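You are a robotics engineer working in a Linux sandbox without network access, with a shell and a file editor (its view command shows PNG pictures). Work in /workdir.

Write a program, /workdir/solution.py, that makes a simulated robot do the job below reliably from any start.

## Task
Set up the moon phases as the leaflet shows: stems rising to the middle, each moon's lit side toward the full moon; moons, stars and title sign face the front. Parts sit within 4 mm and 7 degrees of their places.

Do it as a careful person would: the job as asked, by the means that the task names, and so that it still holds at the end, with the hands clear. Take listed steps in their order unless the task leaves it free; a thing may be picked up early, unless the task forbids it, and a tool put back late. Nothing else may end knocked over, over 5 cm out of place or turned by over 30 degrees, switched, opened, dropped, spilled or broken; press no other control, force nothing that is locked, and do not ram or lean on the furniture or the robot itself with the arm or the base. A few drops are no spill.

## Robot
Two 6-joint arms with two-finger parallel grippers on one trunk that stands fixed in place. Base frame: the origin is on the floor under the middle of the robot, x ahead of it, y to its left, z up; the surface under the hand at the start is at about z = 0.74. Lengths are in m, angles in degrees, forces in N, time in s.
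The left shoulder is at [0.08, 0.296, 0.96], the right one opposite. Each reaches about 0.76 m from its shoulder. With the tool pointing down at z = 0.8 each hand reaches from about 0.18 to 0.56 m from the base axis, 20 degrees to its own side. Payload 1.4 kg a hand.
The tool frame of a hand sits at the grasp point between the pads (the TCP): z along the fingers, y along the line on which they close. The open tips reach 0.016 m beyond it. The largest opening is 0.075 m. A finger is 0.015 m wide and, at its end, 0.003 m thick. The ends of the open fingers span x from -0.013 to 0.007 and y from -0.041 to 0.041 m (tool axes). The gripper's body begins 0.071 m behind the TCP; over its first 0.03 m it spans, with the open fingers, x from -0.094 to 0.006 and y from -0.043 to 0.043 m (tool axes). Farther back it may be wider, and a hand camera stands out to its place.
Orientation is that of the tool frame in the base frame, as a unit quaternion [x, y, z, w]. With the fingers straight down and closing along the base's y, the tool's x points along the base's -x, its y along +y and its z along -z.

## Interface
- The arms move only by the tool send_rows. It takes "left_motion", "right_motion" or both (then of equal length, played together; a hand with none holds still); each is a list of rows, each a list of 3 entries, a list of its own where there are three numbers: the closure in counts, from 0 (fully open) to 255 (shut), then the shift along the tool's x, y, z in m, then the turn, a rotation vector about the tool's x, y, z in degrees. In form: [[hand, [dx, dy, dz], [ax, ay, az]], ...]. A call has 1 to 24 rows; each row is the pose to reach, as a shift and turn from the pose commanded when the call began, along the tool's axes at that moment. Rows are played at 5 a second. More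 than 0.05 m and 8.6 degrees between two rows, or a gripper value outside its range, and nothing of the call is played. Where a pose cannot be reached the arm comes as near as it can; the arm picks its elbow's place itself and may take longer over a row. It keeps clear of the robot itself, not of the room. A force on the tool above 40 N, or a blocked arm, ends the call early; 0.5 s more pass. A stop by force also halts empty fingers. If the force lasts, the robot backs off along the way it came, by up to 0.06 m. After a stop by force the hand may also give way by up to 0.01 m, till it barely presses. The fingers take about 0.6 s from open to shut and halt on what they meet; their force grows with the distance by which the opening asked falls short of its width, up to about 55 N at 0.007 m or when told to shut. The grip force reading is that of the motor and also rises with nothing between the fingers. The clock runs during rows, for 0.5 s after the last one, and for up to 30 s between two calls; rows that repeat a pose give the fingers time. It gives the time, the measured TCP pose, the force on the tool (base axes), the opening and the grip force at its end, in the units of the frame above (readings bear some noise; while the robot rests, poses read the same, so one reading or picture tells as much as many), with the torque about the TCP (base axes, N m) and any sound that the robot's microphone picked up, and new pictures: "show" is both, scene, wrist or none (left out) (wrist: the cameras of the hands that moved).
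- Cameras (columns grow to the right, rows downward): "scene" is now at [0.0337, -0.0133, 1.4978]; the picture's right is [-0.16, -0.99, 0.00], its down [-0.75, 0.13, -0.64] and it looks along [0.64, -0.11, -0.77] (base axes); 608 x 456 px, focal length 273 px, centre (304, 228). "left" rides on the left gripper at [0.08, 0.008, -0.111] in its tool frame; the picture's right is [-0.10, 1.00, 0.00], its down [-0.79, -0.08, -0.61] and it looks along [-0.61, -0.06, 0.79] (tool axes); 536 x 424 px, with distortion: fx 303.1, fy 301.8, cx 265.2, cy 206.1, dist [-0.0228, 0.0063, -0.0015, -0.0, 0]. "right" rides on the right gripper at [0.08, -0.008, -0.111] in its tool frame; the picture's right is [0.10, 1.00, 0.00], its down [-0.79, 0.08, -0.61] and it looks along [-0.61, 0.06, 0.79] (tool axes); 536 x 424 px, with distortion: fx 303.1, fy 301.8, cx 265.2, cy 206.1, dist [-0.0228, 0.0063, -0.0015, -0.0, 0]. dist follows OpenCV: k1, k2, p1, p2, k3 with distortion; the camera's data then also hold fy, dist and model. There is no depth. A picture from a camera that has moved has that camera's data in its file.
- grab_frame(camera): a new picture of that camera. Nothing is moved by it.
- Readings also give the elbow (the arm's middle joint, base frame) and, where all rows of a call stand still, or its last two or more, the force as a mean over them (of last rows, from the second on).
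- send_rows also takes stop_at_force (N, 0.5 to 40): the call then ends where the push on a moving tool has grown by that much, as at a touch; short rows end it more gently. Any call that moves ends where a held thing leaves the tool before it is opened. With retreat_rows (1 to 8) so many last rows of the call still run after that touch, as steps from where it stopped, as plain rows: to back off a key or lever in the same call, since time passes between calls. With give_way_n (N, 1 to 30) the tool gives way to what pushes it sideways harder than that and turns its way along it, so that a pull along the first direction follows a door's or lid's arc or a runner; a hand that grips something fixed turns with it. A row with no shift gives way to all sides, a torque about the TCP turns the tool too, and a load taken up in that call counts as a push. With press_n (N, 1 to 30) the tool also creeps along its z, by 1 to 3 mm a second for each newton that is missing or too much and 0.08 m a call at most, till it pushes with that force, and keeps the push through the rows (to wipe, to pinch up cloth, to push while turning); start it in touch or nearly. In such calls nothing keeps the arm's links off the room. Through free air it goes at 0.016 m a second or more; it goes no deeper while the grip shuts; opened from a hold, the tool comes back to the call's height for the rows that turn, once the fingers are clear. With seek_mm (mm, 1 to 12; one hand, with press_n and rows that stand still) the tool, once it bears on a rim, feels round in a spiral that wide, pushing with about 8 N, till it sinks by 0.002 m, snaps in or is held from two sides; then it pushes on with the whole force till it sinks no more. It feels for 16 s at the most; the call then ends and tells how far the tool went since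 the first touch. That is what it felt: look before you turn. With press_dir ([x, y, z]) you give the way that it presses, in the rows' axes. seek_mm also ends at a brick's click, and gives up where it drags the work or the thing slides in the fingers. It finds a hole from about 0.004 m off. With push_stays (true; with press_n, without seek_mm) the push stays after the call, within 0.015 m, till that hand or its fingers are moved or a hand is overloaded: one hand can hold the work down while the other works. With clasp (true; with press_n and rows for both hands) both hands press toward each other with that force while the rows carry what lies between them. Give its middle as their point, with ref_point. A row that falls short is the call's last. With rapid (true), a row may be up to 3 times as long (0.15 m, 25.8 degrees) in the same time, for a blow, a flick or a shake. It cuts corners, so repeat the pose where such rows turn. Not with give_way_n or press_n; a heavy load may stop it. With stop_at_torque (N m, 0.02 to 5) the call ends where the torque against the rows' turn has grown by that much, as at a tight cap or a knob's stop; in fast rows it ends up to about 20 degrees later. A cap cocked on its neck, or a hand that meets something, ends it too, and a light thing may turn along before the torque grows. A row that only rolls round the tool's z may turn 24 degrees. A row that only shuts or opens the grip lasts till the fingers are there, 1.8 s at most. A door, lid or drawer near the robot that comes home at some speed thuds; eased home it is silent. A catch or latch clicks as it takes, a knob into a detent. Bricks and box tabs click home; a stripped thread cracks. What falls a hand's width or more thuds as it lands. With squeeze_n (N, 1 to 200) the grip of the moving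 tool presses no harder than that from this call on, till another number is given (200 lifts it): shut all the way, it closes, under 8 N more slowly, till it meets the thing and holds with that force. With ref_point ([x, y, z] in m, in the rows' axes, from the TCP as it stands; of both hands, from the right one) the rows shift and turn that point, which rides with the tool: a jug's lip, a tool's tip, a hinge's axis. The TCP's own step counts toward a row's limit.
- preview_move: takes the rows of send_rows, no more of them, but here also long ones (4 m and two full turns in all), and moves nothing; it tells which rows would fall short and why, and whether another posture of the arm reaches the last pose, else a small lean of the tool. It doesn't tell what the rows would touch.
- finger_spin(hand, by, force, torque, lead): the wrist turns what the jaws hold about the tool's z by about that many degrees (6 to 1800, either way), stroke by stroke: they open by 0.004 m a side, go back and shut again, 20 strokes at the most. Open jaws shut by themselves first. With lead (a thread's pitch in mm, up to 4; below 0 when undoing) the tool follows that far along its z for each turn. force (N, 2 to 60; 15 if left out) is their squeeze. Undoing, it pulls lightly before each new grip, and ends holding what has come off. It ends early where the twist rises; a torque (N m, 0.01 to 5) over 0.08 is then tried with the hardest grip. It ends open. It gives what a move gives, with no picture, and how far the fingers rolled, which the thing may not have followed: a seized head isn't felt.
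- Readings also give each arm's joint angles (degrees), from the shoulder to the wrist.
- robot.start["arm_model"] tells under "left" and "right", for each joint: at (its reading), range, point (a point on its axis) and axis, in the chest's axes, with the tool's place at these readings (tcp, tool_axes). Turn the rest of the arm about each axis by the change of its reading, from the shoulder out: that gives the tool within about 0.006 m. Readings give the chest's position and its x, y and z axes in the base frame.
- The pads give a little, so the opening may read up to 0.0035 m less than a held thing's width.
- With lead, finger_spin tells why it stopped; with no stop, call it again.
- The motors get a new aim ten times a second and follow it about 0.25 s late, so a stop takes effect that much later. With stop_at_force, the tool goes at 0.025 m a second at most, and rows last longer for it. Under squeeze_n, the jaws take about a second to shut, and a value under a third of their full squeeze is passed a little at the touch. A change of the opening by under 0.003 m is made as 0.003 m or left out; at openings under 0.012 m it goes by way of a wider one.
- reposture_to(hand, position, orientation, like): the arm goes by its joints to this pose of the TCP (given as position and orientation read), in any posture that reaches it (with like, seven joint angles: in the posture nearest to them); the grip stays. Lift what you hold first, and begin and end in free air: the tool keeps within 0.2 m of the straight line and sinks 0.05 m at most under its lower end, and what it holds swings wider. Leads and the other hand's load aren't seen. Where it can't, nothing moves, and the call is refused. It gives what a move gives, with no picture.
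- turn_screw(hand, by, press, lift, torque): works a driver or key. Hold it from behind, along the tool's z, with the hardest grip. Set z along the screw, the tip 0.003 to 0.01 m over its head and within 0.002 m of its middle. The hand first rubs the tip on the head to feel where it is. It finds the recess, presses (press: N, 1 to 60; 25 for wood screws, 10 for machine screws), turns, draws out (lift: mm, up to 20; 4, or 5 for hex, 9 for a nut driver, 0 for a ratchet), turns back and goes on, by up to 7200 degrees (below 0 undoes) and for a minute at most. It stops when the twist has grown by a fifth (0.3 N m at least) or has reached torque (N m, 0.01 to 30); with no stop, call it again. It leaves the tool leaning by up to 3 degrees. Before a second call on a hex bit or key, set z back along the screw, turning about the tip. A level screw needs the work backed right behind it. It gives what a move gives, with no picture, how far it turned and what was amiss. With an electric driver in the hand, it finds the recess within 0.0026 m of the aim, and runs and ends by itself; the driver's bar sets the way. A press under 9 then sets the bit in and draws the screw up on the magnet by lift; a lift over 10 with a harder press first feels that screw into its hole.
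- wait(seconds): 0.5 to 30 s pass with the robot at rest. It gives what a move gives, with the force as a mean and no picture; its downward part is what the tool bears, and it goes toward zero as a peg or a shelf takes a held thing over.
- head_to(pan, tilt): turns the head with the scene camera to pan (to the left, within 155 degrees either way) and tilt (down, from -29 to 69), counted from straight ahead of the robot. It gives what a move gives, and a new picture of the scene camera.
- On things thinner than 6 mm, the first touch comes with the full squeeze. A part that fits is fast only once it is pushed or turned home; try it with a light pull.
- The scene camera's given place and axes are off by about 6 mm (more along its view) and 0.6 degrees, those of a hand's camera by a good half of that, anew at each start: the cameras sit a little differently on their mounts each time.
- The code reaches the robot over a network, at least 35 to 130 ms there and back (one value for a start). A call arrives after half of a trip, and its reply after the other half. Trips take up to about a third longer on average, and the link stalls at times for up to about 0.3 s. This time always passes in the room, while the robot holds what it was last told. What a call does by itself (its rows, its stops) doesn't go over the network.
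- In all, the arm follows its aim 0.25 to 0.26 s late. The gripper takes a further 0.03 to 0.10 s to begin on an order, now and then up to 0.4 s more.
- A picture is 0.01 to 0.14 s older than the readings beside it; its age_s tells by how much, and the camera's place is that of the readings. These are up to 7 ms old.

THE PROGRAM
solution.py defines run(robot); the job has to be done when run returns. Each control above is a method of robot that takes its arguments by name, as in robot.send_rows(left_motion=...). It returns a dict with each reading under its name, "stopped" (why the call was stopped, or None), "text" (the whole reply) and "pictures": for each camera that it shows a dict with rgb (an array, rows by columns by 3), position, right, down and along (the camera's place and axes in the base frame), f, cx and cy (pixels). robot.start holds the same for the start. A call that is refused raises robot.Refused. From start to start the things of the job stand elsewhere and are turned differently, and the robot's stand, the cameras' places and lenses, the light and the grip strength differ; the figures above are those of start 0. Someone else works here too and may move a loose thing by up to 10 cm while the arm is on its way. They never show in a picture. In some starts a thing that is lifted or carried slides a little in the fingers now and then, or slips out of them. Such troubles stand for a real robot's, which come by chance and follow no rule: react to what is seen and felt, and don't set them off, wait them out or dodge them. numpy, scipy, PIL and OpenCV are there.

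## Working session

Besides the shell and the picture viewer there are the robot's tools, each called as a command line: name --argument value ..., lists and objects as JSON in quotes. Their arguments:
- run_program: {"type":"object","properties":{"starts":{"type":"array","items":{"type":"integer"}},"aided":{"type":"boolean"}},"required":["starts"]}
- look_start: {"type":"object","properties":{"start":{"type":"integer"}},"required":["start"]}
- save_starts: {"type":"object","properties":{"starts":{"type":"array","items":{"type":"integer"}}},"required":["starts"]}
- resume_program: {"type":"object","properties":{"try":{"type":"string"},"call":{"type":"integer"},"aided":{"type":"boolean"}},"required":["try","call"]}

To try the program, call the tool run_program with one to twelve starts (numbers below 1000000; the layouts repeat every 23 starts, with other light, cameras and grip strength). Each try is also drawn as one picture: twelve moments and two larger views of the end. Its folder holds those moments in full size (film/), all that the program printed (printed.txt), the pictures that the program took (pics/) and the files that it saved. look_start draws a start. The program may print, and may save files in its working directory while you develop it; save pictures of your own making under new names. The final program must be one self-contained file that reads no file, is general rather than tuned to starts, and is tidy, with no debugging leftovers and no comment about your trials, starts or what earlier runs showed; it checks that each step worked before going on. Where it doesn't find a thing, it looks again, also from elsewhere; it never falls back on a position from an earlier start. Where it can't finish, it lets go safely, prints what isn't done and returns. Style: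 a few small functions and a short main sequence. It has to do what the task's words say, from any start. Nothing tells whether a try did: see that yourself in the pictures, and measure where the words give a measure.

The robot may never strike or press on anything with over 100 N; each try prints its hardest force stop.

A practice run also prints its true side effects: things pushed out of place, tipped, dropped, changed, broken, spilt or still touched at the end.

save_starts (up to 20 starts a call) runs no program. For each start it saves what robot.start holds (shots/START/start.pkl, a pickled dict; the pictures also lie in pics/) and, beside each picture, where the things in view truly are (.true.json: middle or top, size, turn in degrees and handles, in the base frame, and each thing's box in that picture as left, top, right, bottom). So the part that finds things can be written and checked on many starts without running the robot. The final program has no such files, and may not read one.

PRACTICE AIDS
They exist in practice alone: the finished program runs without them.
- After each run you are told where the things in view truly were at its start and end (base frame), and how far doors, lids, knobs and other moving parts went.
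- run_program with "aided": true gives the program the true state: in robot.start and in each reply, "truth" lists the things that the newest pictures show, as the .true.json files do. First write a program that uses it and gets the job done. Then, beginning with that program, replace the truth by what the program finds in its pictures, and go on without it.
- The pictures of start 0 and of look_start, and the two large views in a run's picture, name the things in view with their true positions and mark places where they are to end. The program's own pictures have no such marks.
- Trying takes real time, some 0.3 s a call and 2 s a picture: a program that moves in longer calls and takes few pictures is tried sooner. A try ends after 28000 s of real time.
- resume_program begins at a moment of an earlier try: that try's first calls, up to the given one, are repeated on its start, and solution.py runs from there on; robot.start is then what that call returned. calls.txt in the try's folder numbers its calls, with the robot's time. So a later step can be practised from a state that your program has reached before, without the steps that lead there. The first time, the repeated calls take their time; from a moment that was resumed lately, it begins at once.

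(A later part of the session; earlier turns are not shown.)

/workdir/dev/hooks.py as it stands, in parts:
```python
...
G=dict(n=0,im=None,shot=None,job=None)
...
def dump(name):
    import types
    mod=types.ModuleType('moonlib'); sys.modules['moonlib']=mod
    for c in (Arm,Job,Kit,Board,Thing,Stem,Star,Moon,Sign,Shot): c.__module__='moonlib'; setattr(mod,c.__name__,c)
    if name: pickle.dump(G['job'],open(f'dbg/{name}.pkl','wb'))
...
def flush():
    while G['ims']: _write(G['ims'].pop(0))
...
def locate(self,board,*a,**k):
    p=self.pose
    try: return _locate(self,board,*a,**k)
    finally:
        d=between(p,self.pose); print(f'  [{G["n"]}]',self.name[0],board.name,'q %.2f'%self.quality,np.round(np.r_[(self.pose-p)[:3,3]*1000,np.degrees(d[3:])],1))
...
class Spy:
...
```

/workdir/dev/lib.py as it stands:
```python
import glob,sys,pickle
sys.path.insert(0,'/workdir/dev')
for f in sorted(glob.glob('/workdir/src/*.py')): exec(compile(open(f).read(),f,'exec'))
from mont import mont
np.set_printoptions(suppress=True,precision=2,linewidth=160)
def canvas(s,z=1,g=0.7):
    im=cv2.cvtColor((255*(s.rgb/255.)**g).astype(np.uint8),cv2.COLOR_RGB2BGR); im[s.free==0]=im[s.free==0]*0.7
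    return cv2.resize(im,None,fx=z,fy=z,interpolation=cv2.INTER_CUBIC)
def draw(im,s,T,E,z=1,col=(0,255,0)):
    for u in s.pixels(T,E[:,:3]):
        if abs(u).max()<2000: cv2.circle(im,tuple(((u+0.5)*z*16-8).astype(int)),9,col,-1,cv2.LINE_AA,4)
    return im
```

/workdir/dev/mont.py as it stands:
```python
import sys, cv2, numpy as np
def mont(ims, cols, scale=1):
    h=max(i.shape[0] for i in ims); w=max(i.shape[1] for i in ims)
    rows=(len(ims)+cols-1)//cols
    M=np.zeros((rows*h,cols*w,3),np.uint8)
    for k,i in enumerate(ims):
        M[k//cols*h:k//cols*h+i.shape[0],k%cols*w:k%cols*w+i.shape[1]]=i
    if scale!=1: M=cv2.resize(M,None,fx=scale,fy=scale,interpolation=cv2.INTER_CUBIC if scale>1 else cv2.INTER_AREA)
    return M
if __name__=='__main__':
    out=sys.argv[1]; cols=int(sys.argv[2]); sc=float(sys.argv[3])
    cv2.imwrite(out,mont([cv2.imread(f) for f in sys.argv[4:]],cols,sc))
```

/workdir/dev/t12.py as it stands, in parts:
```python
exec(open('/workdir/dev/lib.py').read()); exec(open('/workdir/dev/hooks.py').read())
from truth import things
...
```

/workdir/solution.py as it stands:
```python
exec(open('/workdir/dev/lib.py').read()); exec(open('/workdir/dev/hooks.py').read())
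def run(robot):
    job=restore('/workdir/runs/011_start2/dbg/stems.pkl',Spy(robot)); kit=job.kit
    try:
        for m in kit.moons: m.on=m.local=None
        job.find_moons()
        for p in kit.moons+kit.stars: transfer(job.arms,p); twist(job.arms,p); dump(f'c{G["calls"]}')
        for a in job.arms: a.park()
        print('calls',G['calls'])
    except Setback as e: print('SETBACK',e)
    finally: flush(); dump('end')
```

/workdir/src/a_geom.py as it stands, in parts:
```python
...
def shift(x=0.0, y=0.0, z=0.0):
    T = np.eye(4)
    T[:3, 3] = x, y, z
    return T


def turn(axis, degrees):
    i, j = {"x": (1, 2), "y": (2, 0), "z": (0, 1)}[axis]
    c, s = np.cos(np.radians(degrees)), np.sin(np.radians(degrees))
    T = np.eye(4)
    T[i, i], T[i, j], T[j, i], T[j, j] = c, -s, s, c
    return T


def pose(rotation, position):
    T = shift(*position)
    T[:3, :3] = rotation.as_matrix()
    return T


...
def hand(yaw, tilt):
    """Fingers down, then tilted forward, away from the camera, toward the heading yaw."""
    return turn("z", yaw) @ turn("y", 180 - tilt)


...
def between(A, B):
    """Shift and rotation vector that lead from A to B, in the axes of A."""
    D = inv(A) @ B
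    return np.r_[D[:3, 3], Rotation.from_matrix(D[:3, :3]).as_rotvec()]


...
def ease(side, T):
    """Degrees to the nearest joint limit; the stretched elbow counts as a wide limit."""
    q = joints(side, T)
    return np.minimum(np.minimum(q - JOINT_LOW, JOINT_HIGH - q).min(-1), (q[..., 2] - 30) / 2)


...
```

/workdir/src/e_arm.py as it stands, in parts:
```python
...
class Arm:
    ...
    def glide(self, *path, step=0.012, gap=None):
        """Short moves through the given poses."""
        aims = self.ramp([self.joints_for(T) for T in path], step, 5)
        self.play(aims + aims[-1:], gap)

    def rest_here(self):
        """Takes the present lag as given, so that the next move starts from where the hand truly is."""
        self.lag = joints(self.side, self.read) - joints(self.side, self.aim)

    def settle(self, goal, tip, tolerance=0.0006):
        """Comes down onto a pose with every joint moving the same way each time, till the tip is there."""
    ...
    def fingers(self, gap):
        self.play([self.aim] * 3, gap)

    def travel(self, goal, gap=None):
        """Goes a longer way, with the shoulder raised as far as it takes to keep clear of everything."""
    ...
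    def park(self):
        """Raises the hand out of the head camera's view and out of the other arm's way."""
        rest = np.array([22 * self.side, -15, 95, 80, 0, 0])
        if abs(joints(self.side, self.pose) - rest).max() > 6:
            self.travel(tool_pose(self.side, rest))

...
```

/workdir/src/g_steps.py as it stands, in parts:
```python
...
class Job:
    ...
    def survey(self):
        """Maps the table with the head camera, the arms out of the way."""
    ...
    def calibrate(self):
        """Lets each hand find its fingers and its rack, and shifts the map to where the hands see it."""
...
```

```bash
cd /workdir; cat runs/004_start1/solution.py | tail -40; cut -c1-260 runs/004_start1/printed.txt; cat runs/005_start1/solution.py | tail -30; cut -c1-260 runs/005_start1/printed.txt
```

```text
def Rx(d): return Rot.from_euler('x',d,degrees=True).as_matrix()
class Arm:
    def __init__(s,robot,side):
        s.r=robot; s.side=side; st=robot.start
        s.p=np.array(st[side+'_position']); s.R=Rot.from_quat(st[side+'_orientation']).as_matrix(); s.g=0
    def go(s,p=None,R=None,g=None,step=0.04,turn=8,hold=1,verbose=True,**kw):
        p=s.p if p is None else np.array(p,float); R=s.R if R is None else R; g=s.g if g is None else g
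        d=s.R.T@(p-s.p); w=Rot.from_matrix(s.R.T@R).as_rotvec(degrees=True)
        n=int(max(1,np.ceil(np.linalg.norm(d)/step),np.ceil(np.linalg.norm(w)/turn)))
        if n+hold>24:
            s.go(s.p+s.R@d/2,s.R@Rot.from_rotvec(w/2,degrees=True).as_matrix(),g,step,turn,0,verbose)
            return s.go(p,R,g,step,turn,hold,verbose,**kw)
        rows=[[g,list(d*k/n),list(w*k/n)] for k in range(1,n+1)]; rows+=[rows[-1]]*hold
        o=s.r.send_rows(**{s.side+'_motion':rows},**kw)
        s.p,s.R,s.g=p,R,g
        s.o=o
        mp=np.array(o[s.side+'_position']); mR=Rot.from_quat(o[s.side+'_orientation']).as_matrix()
        s.mp,s.mR=mp,mR
        if verbose: print(s.side,'t',o['clock'],'cmd',p.round(4),'err mm',((mp-p)*1000).round(1),'rot',Rot.from_matrix(mR@R.T).as_rotvec(degrees=True).round(2),'F',o[s.side+'_ft_force'],'gap',o[s.side+'_finger_gap'],o['stopped'])
        return o
def run(robot):
    L=Arm(robot,'left'); R=Arm(robot,'right')
    print(robot.start.get('truth'))
    o=R.go([0.45,-0.1,1.0],DOWN@Ry(25),show='wrist'); print(o['text'])
    R.go([0.58,-0.03,0.97],DOWN@Ry(30),show='wrist')
    R.go([0.60,0.03,0.93],Rz(0)@DOWN@Ry(-25),show='wrist')
    R.go([0.50,0.0,0.9],DOWN,show='both')
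    R.go([0.50,0.0,0.82],DOWN,show='both')
    R.go([0.36,-0.05,0.82],DOWN,show='wrist')
    R.go([0.36,-0.05,0.92],DOWN)
    R.go([0.42,-0.34,0.92],DOWN,show='wrist')
    R.go([0.30,-0.36,0.84],DOWN,show='wrist')
    L.go([0.45,0.34,0.92],DOWN,show='wrist')
    L.go([0.42,0.34,0.85],DOWN,show='wrist')
    L.go([0.36,0.33,0.80],DOWN@Ry(-20),show='wrist')
    L.go([0.36,0.2,0.95],DOWN)
    R.go([0.36,-0.1,0.95],DOWN)
    L.go([0.36,0.05,0.93],Rz(-90)@DOWN@Ry(-30),show='both')
    R.go(g=255,hold=4,show='both')
    robot.grab_frame(camera='left')
[{'name': 'slate stand', 'centre': [0.524, 0.004, 0.753], 'size': [0.43, 0.064, 0.026], 'yaw': -106.0, 'tilt': 0, 'foot_top_z': [0.74, 0.766]}, {'name': 'shortest stem', 'centre': [0.377, -0.344, 0.769], 'size': [0.008, 0.008, 0.05], 'yaw': 106.0, 'tilt': 0, '
right t 1.4 cmd [ 0.45 -0.1   1.  ] err mm [ -94.  -190.1  -22.4] rot [ -0.34 -15.24   0.07] F [-3.5, -1.1, -2.4] gap 0.0751 None
clock: 1.4
left_position: [0.2183, 0.5041, 1.0205]
left_orientation: [-0.001, 1.0, 0.007, 0.0]
left_ft_force: [-0.3, -1.0, 0.1]
left_moment: [-0.01, -0.01, 0.01]
left_finger_gap: 0.0751
left_finger_force: 0.1
left_joint angles: [-44.9, 3.4, 0.0, 91.8, 84.2, 90.6, -44.8]
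left_elbow: [0.0851, 0.3251, 1.2241]
right_position: [0.356, -0.2901, 0.9776]
right_orientation: [0.0, 0.996, -0.003, -0.085]
right_ft_force: [-3.5, -1.1, -2.4]
right_moment: [-0.01, -0.04, 0.05]
right_finger_gap: 0.0751
right_finger_force: 0.0
right_joint angles: [1.7, 24.2, 0.0, 78.1, 87.4, 90.1, 1.6]
right_elbow: [0.188, -0.296, 1.2006]
right hand out of reach, approached as far as the arm can: row 4 (row 4: joint 4 at its end (1 is at the shoulder); short by 0.016 m and 1.0 degrees)
right joints allow a turn about the tool's z of: [120.0, -120.0]
chest position: [-0.0, -0.0, 0.96]
chest axes: [[1.0, 0.0001, 0.0], [-0.0001, 1.0, 0.0], [0.0, 0.0, 1.0]]
head pan, tilt: [-0.5, 56.1]
right t 2.1 cmd [ 0.58 -0.03  0.97] err mm [-221.1 -257.9    6.7] rot [ -0.45 -20.13   0.12] F [4.9, -0.6, 2.0] gap 0.0751 None
right t 4.4 cmd [0.6  0.03 0.93] err mm [-207.6 -257.9   14.3] rot [-4.700e-01 -1.992e+01  1.000e-02] F [-1.1, 0.6, -2.0] gap 0.0751 None
right t 6.0 cmd [0.5 0.  0.9] err mm [-189.5 -256.2  -15.5] rot [ -0.35 -20.87  -0.12] F [4.4, 1.9, 1.1] gap 0.0751 None
right t 7.3 cmd [0.5  0.   0.82] err mm [-162.9 -257.5  -10.2] rot [ -0.46 -20.51  -0.23] F [0.3, 0.7, 1.3] gap 0.0751 None
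right t 8.3 cmd [ 0.36 -0.05  0.82] err mm [ -73.6 -227.   -30.7] rot [ -0.58 -19.92  -0.23] F [2.3, 2.1, -3.7] gap 0.0751 None
right t 9.5 cmd [ 0.36 -0.05  0.92] err mm [-100.6 -227.2  -67.8] rot [ -0.35 -19.7   -0.12] F [0.9, -1.5, -2.7] gap 0.0751 None
right t 11.8 cmd [ 0.42 -0.34  0.92] err mm [-104.  -225.7  -41. ] rot [ -0.58 -20.04  -0.23] F [-1.8, 2.8, -0.2] gap 0.0751 None
right t 13.4 cmd [ 0.3  -0.36  0.84] err mm [ -67.7 -227.2  -75.4] rot [ -0.58 -19.92  -0.23] F [-0.5, 0.2, 1.0] gap 0.0751 None
left t 15.7 cmd [0.45 0.34 0.92] err mm [-0.7  1.1  1.3] rot [ 0.11 -0.23  0.  ] F [-4.0, -0.1, -1.3] gap 0.0751 None
left t 16.9 cmd [0.42 0.34 0.85] err mm [ 0.5 -0.6 -1. ] rot [0.11 0.34 0.11] F [7.0, 0.9, 0.4] gap 0.0751 None
left t 18.2 cmd [0.36 0.33 0.8 ] err mm [1.6 0.6 1.1] rot [-0.04  0.19  0.23] F [2.9, -0.5, 0.5] gap 0.0751 None
left t 20.0 cmd [0.36 0.2  0.95] err mm [-0.6  1.7  1.1] rot [ 0.   -0.11  0.11] F [2.9, -0.4, 0.9] gap 0.0751 None
right t 22.1 cmd [ 0.36 -0.1   0.95] err mm [-112.7 -240.   -75.4] rot [  0.  -19.7   0. ] F [-0.3, -0.8, -2.2] gap 0.0751 None
left t 25.3 cmd [0.36 0.05 0.93] err mm [-0.2  2.4  0.9] rot [ 0.41 -0.09  0.61] F [-0.8, 0.9, 0.1] gap 0.0751 None
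right t 27.4 cmd [ 0.36 -0.1   0.95] err mm [-112.  -240.4  -74.1] rot [ -0.23 -20.04   0.  ] F [-0.2, 1.0, 0.0] gap 0.0 None
        return o

def T(yaw,tilt): return Rz(yaw)@DOWN@Ry(-tilt)
def run(robot):
    L=Arm(robot,'left'); R=Arm(robot,'right')
    R.go([0.40,-0.15,0.97],T(20,20))
    R.go([0.58,-0.08,0.95],T(15,40),show='wrist')
    R.go([0.58,-0.08,0.88],T(10,40),show='wrist')
    R.go([0.58,0.0,0.88],T(10,45),show='wrist')
    R.go([0.58,0.0,0.97],T(10,50),show='wrist')
    R.go([0.50,-0.06,0.86],T(0,15),show='wrist')
    R.go([0.50,-0.06,0.795],T(0,15),show='wrist')
    R.go([0.36,-0.05,0.86],T(20,0),show='wrist')
    R.go([0.33,-0.06,0.80],T(32,0),show='wrist')
    R.go([0.36,-0.05,0.92],T(0,0))
    R.go([0.42,-0.34,0.92],T(0,0),show='wrist')
    R.go([0.37,-0.36,0.87],T(15,0),show='wrist')
    R.go([0.377,-0.344,0.82],T(15,20),show='wrist')
    R.go([0.36,-0.3,0.93],T(0,0))
    R.go([0.36,-0.05,0.87],T(0,0))
    L.go([0.36,0.2,0.97],T(0,0))
    L.go([0.36,0.1,0.93],T(-90,50),show='both')
    R.go(g=255,hold=4)
    robot.grab_frame(camera='left')
    R.go(R=T(90,0),g=0,hold=4)
    robot.grab_frame(camera='left')
    R.go(R=T(-90,0),hold=4)
    robot.grab_frame(camera='left')
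    R.go([0.36,-0.3,0.93],T(0,0))
    L.go([0.36,0.1,0.9],T(-110,30),show='both')
right t 2.4 cmd [ 0.4  -0.15  0.97] err mm [-1.5 -0.6  0.5] rot [0.11 0.37 0.26] F [-2.5, -2.6, -1.9] gap 0.0751 None
right t 4.1 cmd [ 0.58 -0.08  0.95] err mm [-1.9 -1.   1.8] rot [0.12 0.   0.46] F [-9.3, -4.9, -3.2] gap 0.0751 None
right t 5.2 cmd [ 0.58 -0.08  0.88] err mm [ 1.5 -0.4  3.6] rot [ 0.07 -0.28  0.27] F [1.7, 0.8, 0.6] gap 0.0751 None
right t 6.4 cmd [0.58 0.   0.88] err mm [-1.5  1.3  2.5] rot [-0.16 -0.11  0.61] F [1.0, 0.5, 0.9] gap 0.0751 None
right t 7.8 cmd [0.58 0.   0.97] err mm [ 0.9 -1.  -5.4] rot [0.22 0.65 0.  ] F [-0.3, -0.1, -0.5] gap 0.0751 None
right t 9.7 cmd [ 0.5  -0.06  0.86] err mm [0.7 0.  3.1] rot [ 0.04 -0.63  0.58] F [4.2, 2.4, 2.1] gap 0.0751 None
right t 10.8 cmd [ 0.5   -0.06   0.795] err mm [1.6 0.  3.1] rot [ 0.07 -0.63  0.36] F [2.1, 1.6, 0.2] gap 0.0751 None
right t 12.4 cmd [ 0.36 -0.05  0.86] err mm [ 0.7 -1.4 -3.3] rot [-0.36  0.05 -0.08] F [-5.0, -3.2, -0.5] gap 0.0751 None
right t 13.5 cmd [ 0.33 -0.06  0.8 ] err mm [ 0.5 -1.4 -2.6] rot [-0.17  0.19 -0.42] F [1.9, 0.8, -0.7] gap 0.0751 None
right t 15.1 cmd [ 0.36 -0.05  0.92] err mm [ 0.4 -0.2  0.3] rot [-0.11  0.    0.46] F [-6.6, -4.2, -2.0] gap 0.0751 None
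right t 17.4 cmd [ 0.42 -0.34  0.92] err mm [-1.2 -2.1  1.5] rot [-0.69 -0.11 -0.11] F [-2.5, 1.1, -0.4] gap 0.0751 None
right t 18.6 cmd [ 0.37 -0.36  0.87] err mm [ 1.2 -1.   0.4] rot [-0.61  0.27  0.06] F [2.7, 0.9, 0.2] gap 0.0751 None
right t 19.9 cmd [ 0.377 -0.344  0.82 ] err mm [-0.1 -0.7 -1.6] rot [-0.12  0.24  0.03] F [4.5, 0.0, -0.6] gap 0.0751 None
right t 21.5 cmd [ 0.36 -0.3   0.93] err mm [-1.6 -1.1 -0.8] rot [ 0.23 -0.23  0.23] F [-3.2, -0.5, -1.1] gap 0.0751 None
right t 23.6 cmd [ 0.36 -0.05  0.87] err mm [-2.1  0.5  1.3] rot [ 0.57 -0.11  0.34] F [-2.5, -2.0, -0.3] gap 0.0751 None
left t 26.1 cmd [0.36 0.2  0.97] err mm [-2.   1.1  1.1] rot [ 0.    0.34 -0.23] F [-2.2, 0.4, -1.4] gap 0.0751 None
left t 29.5 cmd [0.36 0.1  0.93] err mm [-0.2 -0.1  2.1] rot [ 0.17 -0.41  0.28] F [0.2, 0.2, 1.2] gap 0.0751 None
right t 31.5 cmd [ 0.36 -0.05  0.87] err mm [-1.9  0.   1.5] rot [ 0.11 -0.23  0.11] F [-2.2, -1.7, -0.7] gap 0.0 None
['right hand out of reach, approached as far as the arm can: row 11 (row 11: the arm would meet the other arm; short by 0.0 m and 5.0 degrees)']
right t 34.3 cmd [ 0.36 -0.05  0.87] err mm [ 0.5 -0.7 -2.3] rot [ -0.16   0.16 -13.32] F [-0.4, -1.0, -0.4] gap 0.0751 None
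right t 37.1 cmd [ 0.3605 -0.0507  0.8677] err mm [-0.7  1.7  0.8] rot [-0.   -0.04  1.16] F [7.8, 3.8, 0.1] gap 0.0751 None
['right hand out of reach, approached as far as the arm can: row 11 (row 11: joint 6 at its end (1 is at the shoulder); short by 0.001 m and 6.0 degrees)']
right t 39.8 cmd [ 0.3605 -0.0507  0.8677] err mm [ 0.3 -1.2  0. ] rot [-0.    0.32  6.49] F [1.8, 0.7, -0.4] gap 0.0751 None
right t 42.8 cmd [ 0.36 -0.3   0.93] err mm [-1.3  0.5 -1. ] rot [ 0.11 -0.23 -0.57] F [0.5, 0.6, -0.6] gap 0.0751 None
left t 44.4 cmd [0.36 0.1  0.9 ] err mm [-0.8  0.4  0.9] rot [-0.2   0.04  0.19] F [-0.2, 0.4, 0.2] gap 0.0751 None
```

```bash
cd /workdir; sed -n '/def run/,$p' runs/009_start1/solution.py; cut -c1-200 runs/009_start1/printed.txt
```

```text
def run(robot):
    A=Arm(robot,'right'); L=Arm(robot,'left'); rng=np.random.default_rng(0)
    L.travel(tool_pose(1,[70,-10,100,80,0,0]))
    for T0 in (hand(40,25,(0.42,0.0,0.88)),hand(45,40,(0.45,0.17,0.86))):
        A.travel(up(T0,0.02)); print('q',joints(-1,T0))
        for method in ('plain','consistent','dither','dither2'):
            E=[];D=[]
            for k in range(7):
                T=T0@nudge(np.r_[rng.uniform(-.003,.003,3),rng.uniform(-.015,.015,3)]); q=joints(-1,T)
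                s=np.sign(joints(-1,up(T,0.002))-q); s[[0,4,5]]=1
                if method=='plain': Ts=[up(T,0.012)]*2+[up(T,0.006),T,T]
                if method=='consistent': Ts=[tool_pose(-1,q+s*np.array([1,1.5,1.5,2,2,2])*f) for f in (1,1,0.6,0.3,0,0)]
                if method=='dither': Ts=[tool_pose(-1,q+s*np.array([.7,1,1,2,2,2])*f) for f in (1,-.85,.7,-.55,.4,-.25,.1,0)]
                if method=='dither2': Ts=[tool_pose(-1,q+s*np.array([.7,1,1,2,2,2])*f) for f in (1,1,-.7,-.7,.5,.5,-.3,-.3,.15,.15,0)]
                A.play(Ts); e=A.err(); E.append(e); d=[]
                for j in (1,2):
                    A.play([up(T,-0.01*(j-1)-0.0033*i) for i in (1,2,3,3)]); d+=list((A.err()-e)[:3])
                D.append(d)
            print(method,'mean',np.mean(E,0),'sd',np.std(E,0)); print('   drift',np.mean(D,0),np.std(D,0),joints(-1,A.at)-joints(-1,A.cmd))
q [39.79 32.89 85.89 36.21 -0.09 -0.19]
plain mean [ 0.83  0.03  1.89 -0.   -0.15  0.07] sd [0.72 0.67 0.8  0.13 0.25 0.16]
   drift [-0.04  0.14  1.89  0.07  0.3   1.81] [0.48 0.49 0.88 0.51 0.55 0.9 ] [ 0.05 -0.41 -0.16  0.19  0.41  0.03]
consistent mean [-0.23  0.86  3.91  0.18 -0.49 -0.1 ] sd [0.44 0.39 0.44 0.14 0.18 0.1 ]
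   drift [ 0.39  0.06  0.2   0.4  -0.13  0.  ] [0.55 0.43 0.45 0.44 0.49 0.74] [ 0.18 -0.3  -0.43  0.54  0.32 -0.04]
dither mean [-0.49 -0.66 -0.43 -0.08  0.09  0.05] sd [0.34 0.23 0.63 0.14 0.07 0.11]
   drift [0.9  1.1  4.29 1.09 1.1  4.29] [0.42 0.32 0.87 0.43 0.23 0.47] [ 0.1  -0.42 -0.02  0.05  0.26  0.13]
dither2 mean [-0.35 -0.74 -1.34 -0.14  0.09  0.02] sd [0.67 0.53 1.18 0.09 0.17 0.11]
   drift [1.29 1.07 5.31 1.24 1.   5.2 ] [0.86 0.55 1.47 0.78 0.38 1.27] [-0.02 -0.45 -0.14  0.16  0.1  -0.18]
q [51.04 56.62 54.61 28.92  3.88  4.63]
plain mean [ 0.2   0.04  1.84  0.06 -0.1   0.08] sd [0.78 0.75 3.33 0.3  0.24 0.2 ]
   drift [0.01 0.3  2.04 0.04 0.64 3.74] [0.64 0.59 2.36 0.63 0.65 3.45] [ 0.12 -0.5  -0.22  0.39  0.1  -0.18]
consistent mean [-1.12  1.49  5.4   0.38 -0.36 -0.1 ] sd [0.36 0.35 0.81 0.13 0.13 0.11]
   drift [ 0.09 -0.06 -0.41  0.16  0.06 -0.21] [0.32 0.24 1.2  0.24 0.14 1.05] [ 0.21 -0.64  0.2  -0.09  0.3   0.4 ]
dither mean [-0.98  0.13  0.22 -0.09  0.01  0.09] sd [0.54 0.32 1.38 0.11 0.09 0.09]
   drift [0.61 0.66 4.93 0.73 0.69 4.57] [0.65 0.73 1.49 0.41 0.6  1.26] [ 0.07 -0.28 -0.5   0.7   0.13  0.09]
dither2 mean [-0.8   0.27 -0.47 -0.04  0.    0.06] sd [0.71 0.52 1.33 0.13 0.16 0.13]
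   drift [0.44 0.3  4.56 0.8  0.6  5.79] [0.71 0.56 1.87 1.02 0.58 1.51] [ 0.09 -0.51 -0.19  0.31  0.12  0.14]
```

```bash
cd /workdir; sed -n '/def run/,$p' runs/008_start1/solution.py; cut -c1-200 runs/008_start1/printed.txt
```

```text
def run(robot):
    log=[]; seen={}
    def note(o):
        for t in o.get('truth',[]): seen[t['name']]=t
    def snap(a,tag,**kw):
        o=a.go(verbose=False,show='wrist',**kw); log.append((tag,a.side,o)); note(o)
    robot.head_to(pan=150,tilt=0)
    L=Arm(robot,'left'); R=Arm(robot,'right')
    snap(L,'x',p=[0.2,0.5,0.95],R=T(80,0))
    snap(R,'x',p=[0.36,-0.34,0.93],R=T(0,0))
    snap(R,'x',p=[0.33,-0.08,0.88],R=T(0,0))
    snap(L,'x',p=[0.45,0.34,0.9],R=T(0,0))
    p=np.array([0.5,-0.1,0.81]); snap(R,'step',p=p,R=T(25,20))
    for ax in np.eye(3):
        for d in (1,1,1,1,-1,-1,-1,-1,3,-3):
            p=p+ax*d/1000; snap(R,'step',p=p)
            print('step',ax,d,((R.mp-p)*1000).round(1),R.o['right_ft_force'])
    for k in range(3):
        o=robot.wait(seconds=1); print(((np.array(o['right_position'])-p)*1000).round(1))
    R.go([0.42,-0.1,0.9],T(0,10))
    R.go([0.55,0.0,0.85],T(90,20),g=200)
    snap(L,'side',p=[0.40,0.06,0.84],R=T(-10,35))
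    for k,v in seen.items():
        if 'moon' not in k and 'stem' not in k or 'rack' in k: print({a:b for a,b in v.items() if a!='box'})
    pickle.dump(log,open('log.pkl','wb'))
step [1. 0. 0.] 1 [-0.4  0.4  2.2] [-2.4, -1.1, 0.5]
step [1. 0. 0.] 1 [0.2 0.6 1.7] [-2.5, -0.7, 0.1]
step [1. 0. 0.] 1 [-0.4  0.9  1.4] [-2.6, -0.3, -0.1]
step [1. 0. 0.] 1 [-0.3  1.   1.9] [-2.2, -1.2, -0.4]
step [1. 0. 0.] -1 [1.  0.6 2.1] [-1.1, -0.7, -0.2]
step [1. 0. 0.] -1 [1.2 0.3 1.5] [1.4, 0.5, 0.5]
step [1. 0. 0.] -1 [2.2 0.3 1.5] [2.1, 0.8, 0.9]
step [1. 0. 0.] -1 [ 0.4 -0.6 -1.4] [1.4, 1.8, -0.4]
step [1. 0. 0.] 3 [-0.9 -0.4  0. ] [-3.2, -0.9, 0.9]
step [1. 0. 0.] -3 [ 0.7 -0.6 -1.6] [-2.3, -0.8, 0.2]
step [0. 1. 0.] 1 [ 0.4 -0.9 -1.5] [0.7, 0.7, 0.0]
step [0. 1. 0.] 1 [ 0.2 -1.4 -1.5] [-1.5, 0.0, -1.0]
step [0. 1. 0.] 1 [ 0.1 -2.  -1.8] [-0.5, -1.1, 0.7]
step [0. 1. 0.] 1 [-0.1 -2.6 -1.7] [-1.2, -0.6, 0.2]
step [0. 1. 0.] -1 [-0.1 -1.5 -1.7] [-0.8, -0.4, -1.1]
step [0. 1. 0.] -1 [ 0.2 -1.  -1.7] [-1.3, -1.6, 0.0]
step [0. 1. 0.] -1 [ 0.5 -0.5 -1.7] [1.8, 1.3, -0.5]
step [0. 1. 0.] -1 [ 0.6  0.1 -1.5] [0.8, 0.9, 0.3]
step [0. 1. 0.] 3 [ 0.1 -1.6 -1.3] [0.3, 0.1, -0.1]
step [0. 1. 0.] -3 [ 0.4  0.3 -1.4] [1.9, 2.2, 0.2]
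step [0. 0. 1.] 1 [ 0.4  0.1 -2.4] [1.8, -0.2, -0.2]
step [0. 0. 1.] 1 [ 0.4  0.  -3.1] [0.8, 0.2, -0.5]
step [0. 0. 1.] 1 [-0.1 -0.2 -3.4] [2.9, 0.9, 1.3]
step [0. 0. 1.] 1 [-0.3 -0.4 -4.4] [0.6, -0.2, -0.8]
step [0. 0. 1.] -1 [-0.4 -0.2 -3.5] [-0.3, -0.2, -0.6]
step [0. 0. 1.] -1 [-0.4 -0.2 -2.5] [0.9, 0.0, -0.2]
step [0. 0. 1.] -1 [-0.5 -0.4 -1.9] [0.3, 0.1, 0.3]
step [0. 0. 1.] -1 [-0.5 -0.1 -0.9] [0.1, -0.1, 0.4]
step [0. 0. 1.] 3 [-0.9 -0.7 -3.6] [0.9, 0.7, -0.2]
step [0. 0. 1.] -3 [-0.2 -0.4 -1. ] [2.0, 2.2, 0.8]
[-0.3 -0.4 -1. ]
[-0.3 -0.5 -1.1]
[-0.3 -0.5 -1.1]
right t 48.7 cmd [ 0.42 -0.1   0.9 ] err mm [ 0.7 -1.4 -4.2] rot [-0.02  0.6   0.23] F [0.0, -0.6, -0.2] gap 0.0751 None
["right hand out of reach, approached as far as the arm can: row 10 (row 10: the arm can't take that pose from this posture; short by 0.011 m and 5.0 degrees)"]
right t 51.2 cmd [0.55 0.   0.85] err mm [-30.6 -24.9   9.3] rot [ -2.2    1.73 -20.62] F [-1.4, -0.5, -1.6] gap 0.0163 None
{'name': 'slate stand', 'centre': [0.524, 0.004, 0.753], 'size': [0.43, 0.064, 0.026], 'yaw': -106.0, 'tilt': 0, 'foot_top_z': [0.74, 0.766]}
{'name': 'star pin', 'centre': [0.439, -0.326, 0.772], 'size': [0.03, 0.008, 0.056], 'yaw': -74.0, 'tilt': 0, 'foot_top_z': [0.744, 0.8]}
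{'name': 'title sign', 'centre': [0.33, -0.059, 0.76], 'size': [0.1, 0.004, 0.028], 'yaw': -58.0, 'tilt': 0, 'foot_top_z': [0.746, 0.774]}
{'name': 'stem rack', 'centre': [0.442, -0.326, 0.749], 'size': [0.15, 0.185, 0.018], 'yaw': -74.0, 'tilt': 0, 'foot_top_z': [0.74, 0.758]}
{'name': 'slotted block', 'centre': [0.33, -0.059, 0.747], 'size': [0.12, 0.032, 0.014], 'yaw': -58.0, 'tilt': 0, 'foot_top_z': [0.74, 0.754]}
{'name': 'moon rack', 'centre': [0.528, 0.348, 0.752], 'size': [0.15, 0.22, 0.025], 'yaw': -81.0, 'tilt': 0, 'foot_top_z': [0.74, 0.765]}
{'name': 'glazing grid', 'centre': [0.56, 0.6, 0.746], 'size': [0.323, 0.202, 0.013], 'yaw': -180.0, 'tilt': 0, 'foot_top_z': [0.74, 0.753]}
{'name': 'leaflet', 'centre': [0.773, -0.037, 0.873], 'size': [0.42, 0.193, 0.265], 'yaw': -89.0, 'tilt': 0, 'foot_top_z': [0.74, 1.005]}
```

```bash
cd /workdir; cp solution.py dev/sol_resume_moons.py; cat > solution.py <<'EOF'
exec(open('/workdir/dev/lib.py').read()); exec(open('/workdir/dev/hooks.py').read())
def take(arm,board,grip,width):
    T=lambda: board.pose@grip
    print('ease',ease(arm.side,T()))
    arm.travel(T()@shift(z=-0.06),OPEN); arm.locate(board,wide=True)
    arm.glide(T()@shift(z=-0.05),T()@shift(z=-0.035)); arm.rest_here(); arm.locate(board)
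    arm.settle(T()@shift(z=-0.028),[0,0,0],0.002); arm.locate(board)
    arm.glide(T()); arm.log('miss',between(arm.pose,T()))
    arm.fingers(0); print('opening',arm.opening); arm.locate(board)
def rep(arm,tag):
    o=G['o']; d=between(arm.aim,arm.read); print(tag,arm.name,'pos',(arm.read-arm.aim)[:3,3]*1000,'rot',np.degrees(d[3:]),'F',o[arm.name+'_ft_force'],o[arm.name+'_moment'],o['stopped'])
def run(robot):
    job=G['job']=Job(Spy(robot)); kit=job.kit; L,R=job.arms
    try:
        job.survey(); job.calibrate()
        for a in job.arms: a.park()
        b=kit.block
        g=min([shift(z=0.02)@hand(h,0) for h in (0,180)],key=lambda g:-ease(-1,b.pose@g))
        take(R,b,g,0.032)
        P=R.pose; R.glide(shift(z=0.015)@P)
        N=shift(-0.08,-0.2,0)@shift(*P[:3,3])@turn('z',-60)@shift(*-P[:3,3])
        R.glide(shift(z=0.015)@N@P,step=0.02); R.glide(N@P); R.fingers(OPEN); b.local=N@b.local
        R.glide(shift(z=0.06)@R.pose)
        s=kit.stand
        g=max([shift(z=0.024)@hand(h,t) for h in (0,180) for t in (0,10,20,30)],key=lambda g:ease(-1,s.pose@g))
        take(R,s,g,0.064); R.lag=np.zeros(6)
        P=R.pose; up=shift(z=0.025)
        R.glide(up@P); rep(R,'up')
        R.glide(up@shift(-0.08,0.02)@P); rep(R,'slide'); P=shift(-0.08,0.02)@P
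        def rot(a): return shift(*P[:3,3])@turn('z',a)@shift(*-P[:3,3])@P
        for a in (-20,-40,-60):
            R.glide(up@rot(a+10),up@rot(a)); rep(R,f'rot {a}')
        up=shift(z=0.012)
        for a in (-45,-30):
            R.glide(up@rot(a-7),up@rot(a)); rep(R,f'low rot {a}')
        up=shift(z=0.04)
        R.glide(up@rot(-30)); rep(R,'up 40')
        R.glide(up@rot(-45)); rep(R,'rot')
        up=shift(z=0.07)
        R.glide(up@rot(-45)); rep(R,'up 70'); print(G['o']['text'])
        R.glide(rot(-45)); rep(R,'down'); R.rest_here(); R.fingers(OPEN); R.glide(shift(z=0.06)@R.pose)
        R.park()
    except Setback as e: print('SETBACK',e)
    finally: flush(); dump('end')
EOF
```

```text
(no output)
```

run_program --starts '[10]' --aided true

```text
start 10: the program ran to its end; ended at 79 s after 48 calls; force stops 0; side effects: none; picture: runs/019_start10/film.png
truly, at the start (base frame, m): slate stand middle [0.492, -0.054, 0.753], turned -95.0 degrees; shortest stem middle [0.39, -0.434, 0.769], turned 111.0 degrees; crescent moon middle [0.476, 0.25, 0.783], turned -75.0 degrees; short stem middle [0.431, -0.359, 0.78], turned 111.0 degrees; half moon middle [0.578, 0.334, 0.783], turned 105.0 degrees; tall stem middle [0.531, -0.438, 0.791], turned 111.0 degrees; gibbous moon middle [0.4, 0.303, 0.783], turned -75.0 degrees; tallest stem middle [0.511, -0.387, 0.802], turned 111.0 degrees; full moon middle [0.516, 0.333, 0.783], turned -75.0 degrees; tall stem middle [0.471, -0.462, 0.791], turned 111.0 degrees; gibbous moon middle [0.536, 0.256, 0.783], turned 105.0 degrees; short stem middle [0.491, -0.336, 0.78], turned 111.0 degrees; half moon middle [0.416, 0.245, 0.783], turned 100.0 degrees; shortest stem middle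 [0.37, -0.383, 0.769], turned 111.0 degrees; crescent moon middle [0.455, 0.328, 0.783], turned -75.0 degrees; star pin middle [0.41, -0.485, 0.772], turned -69.0 degrees
truly, at the end (base frame, m): slate stand middle [0.376, -0.062, 0.753], turned -140.0 degrees; shortest stem middle [0.39, -0.434, 0.769], turned 111.0 degrees; crescent moon middle [0.476, 0.25, 0.783], turned -75.0 degrees; short stem middle [0.431, -0.359, 0.78], turned 111.0 degrees; half moon middle [0.578, 0.334, 0.783], turned 105.0 degrees; tall stem middle [0.531, -0.438, 0.791], turned 111.0 degrees; gibbous moon middle [0.4, 0.303, 0.783], turned -75.0 degrees; tallest stem middle [0.511, -0.387, 0.802], turned 111.0 degrees; full moon middle [0.516, 0.333, 0.783], turned -75.0 degrees; tall stem middle [0.471, -0.462, 0.791], turned 111.0 degrees; gibbous moon middle [0.536, 0.256, 0.783], turned 105.0 degrees; short stem middle [0.491, -0.336, 0.78], turned 111.0 degrees; half moon middle [0.416, 0.245, 0.783], turned 100.0 degrees; shortest stem middle [0.37, -0.383, 0.769], turned 111.0 degrees; crescent moon middle [0.455, 0.328, 0.783], turned -75.0 degrees; star pin middle [0.41, -0.485, 0.772], turned -69.0 degrees
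lotted block q 0.82 [-1.   1.5  0.6  0.2  0.2 -0.1]
  [7] r miss [ 0.9  0.3  0.   0.  -0.3  0.2]
opening 0.0313
  [8] r slotted block q 0.83 [ 0.  -0.4  0.7  0.6  0.6 -0. ]
ease 22.09344711901081
  [9] r stand q 0.97 [ 2.  -1.1  0.1 -0.5 -0.2  0.2]
  [10] r stand q 0.95 [ 0.6 -0.2 -0.3 -0.4 -0.   0.1]
  [11] r stand q 0.92 [-1.4  1.7 -0.3 -0.5  0.   0.2]
  [11] r miss [-3.9 -0.2  1.4  0.5 -0.1 -0.2]
opening 0.0639
  [12] r stand q 0.84 [ 0.8 -2.4  0.2  1.2 -0.3 -0.4]
up right pos [  0.2   -1.35 -23.77] rot [-0.06  0.1   0.09] F [3.3, 2.1, -9.1] [0.22, 0.1, -0.13] None
slide right pos [ 14.9  -18.65 -21.29] rot [3.05 3.8  1.39] F [6.6, 1.1, -9.3] [0.05, -0.02, -0.16] None
rot -20 right pos [-14.18 -16.24 -24.11] rot [-2.61  4.6  -3.97] F [3.5, -0.5, -6.5] [-0.1, 0.01, 0.89] None
rot -40 right pos [-24.53 -12.37 -24.72] rot [-4.    6.06 -7.67] F [2.0, -0.2, -9.0] [-0.23, 0.05, 1.2] None
rot -60 right pos [-30.57  -8.88 -26.18] rot [-3.2   6.69 -8.42] F [-1.2, -0.3, -7.4] [-0.09, 0.08, 1.11] None
low rot -45 right pos [-29.02  -8.96 -13.59] rot [-1.8   6.61 -0.02] F [-4.9, 2.7, 1.8] [-0.56, -0.15, -0.2] None
low rot -30 right pos [-19.54 -22.53 -13.68] rot [0.93 6.44 5.68] F [-4.6, -1.4, -1.3] [-0.22, -0.14, -0.87] None
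up 40 right pos [-21.84 -26.26 -40.43] rot [-0.16  7.66  2.75] F [-0.1, -0.4, -14.0] [-0.03, -0.27, -0.36] None
rot right pos [-29.73 -21.39 -40.43] rot [-2.18  8.6  -2.15] F [1.1, 1.1, -15.5] [0.11, -0.24, 0.26] None
up 70 right pos [-38.44 -29.32 -53.38] rot [-1.75 11.42 -0.75] F [-0.3, -0.6, -17.7] [-0.02, -0.03, 0.08] None
clock: 68.5
left_position: [0.2686, 0.3704, 1.0714]
left_orientation: [-0.182, 0.972, 0.013, 0.147]
left_ft_force: [0.3, 1.2, 0.7]
left_moment: [0.04, -0.04, -0.02]
left_finger_gap: 0.075
left_finger_force: 0.0
left_joint angles: [-19.9, -13.3, 0.0, 94.4, 81.9, 88.8, 1.6]
left_elbow: [0.0218, 0.2862, 1.2169]
right_position: [0.3756, -0.0643, 0.78]
right_orientation: [-0.366, 0.916, 0.04, 0.158]
right_ft_force: [-0.3, -0.6, -17.7]
right_moment: [-0.02, -0.03, 0.08]
right_finger_gap: 0.0639
right_finger_force: 53.7
right_joint angles: [37.7, 32.9, 0.0, 110.3, 18.1, 90.5, -6.0]
right_elbow: [0.1889, -0.2001, 1.1821]
right joints allow a turn about the tool's z of: [120.0, -110.0]
chest position: [0.0003, -0.0001, 0.9599]
chest axes: [[1.0, 0.0, -0.0002], [0.0, 1.0, 0.0], [0.0002, 0.0, 1.0]]
head pan, tilt: [0.0, 60.1]
down right pos [-32.56 -24.1   -2.71] rot [-1.47  9.27 -0.51] F [-5.1, -4.1, 11.7] [0.05, 0.23, 0.17] None
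```

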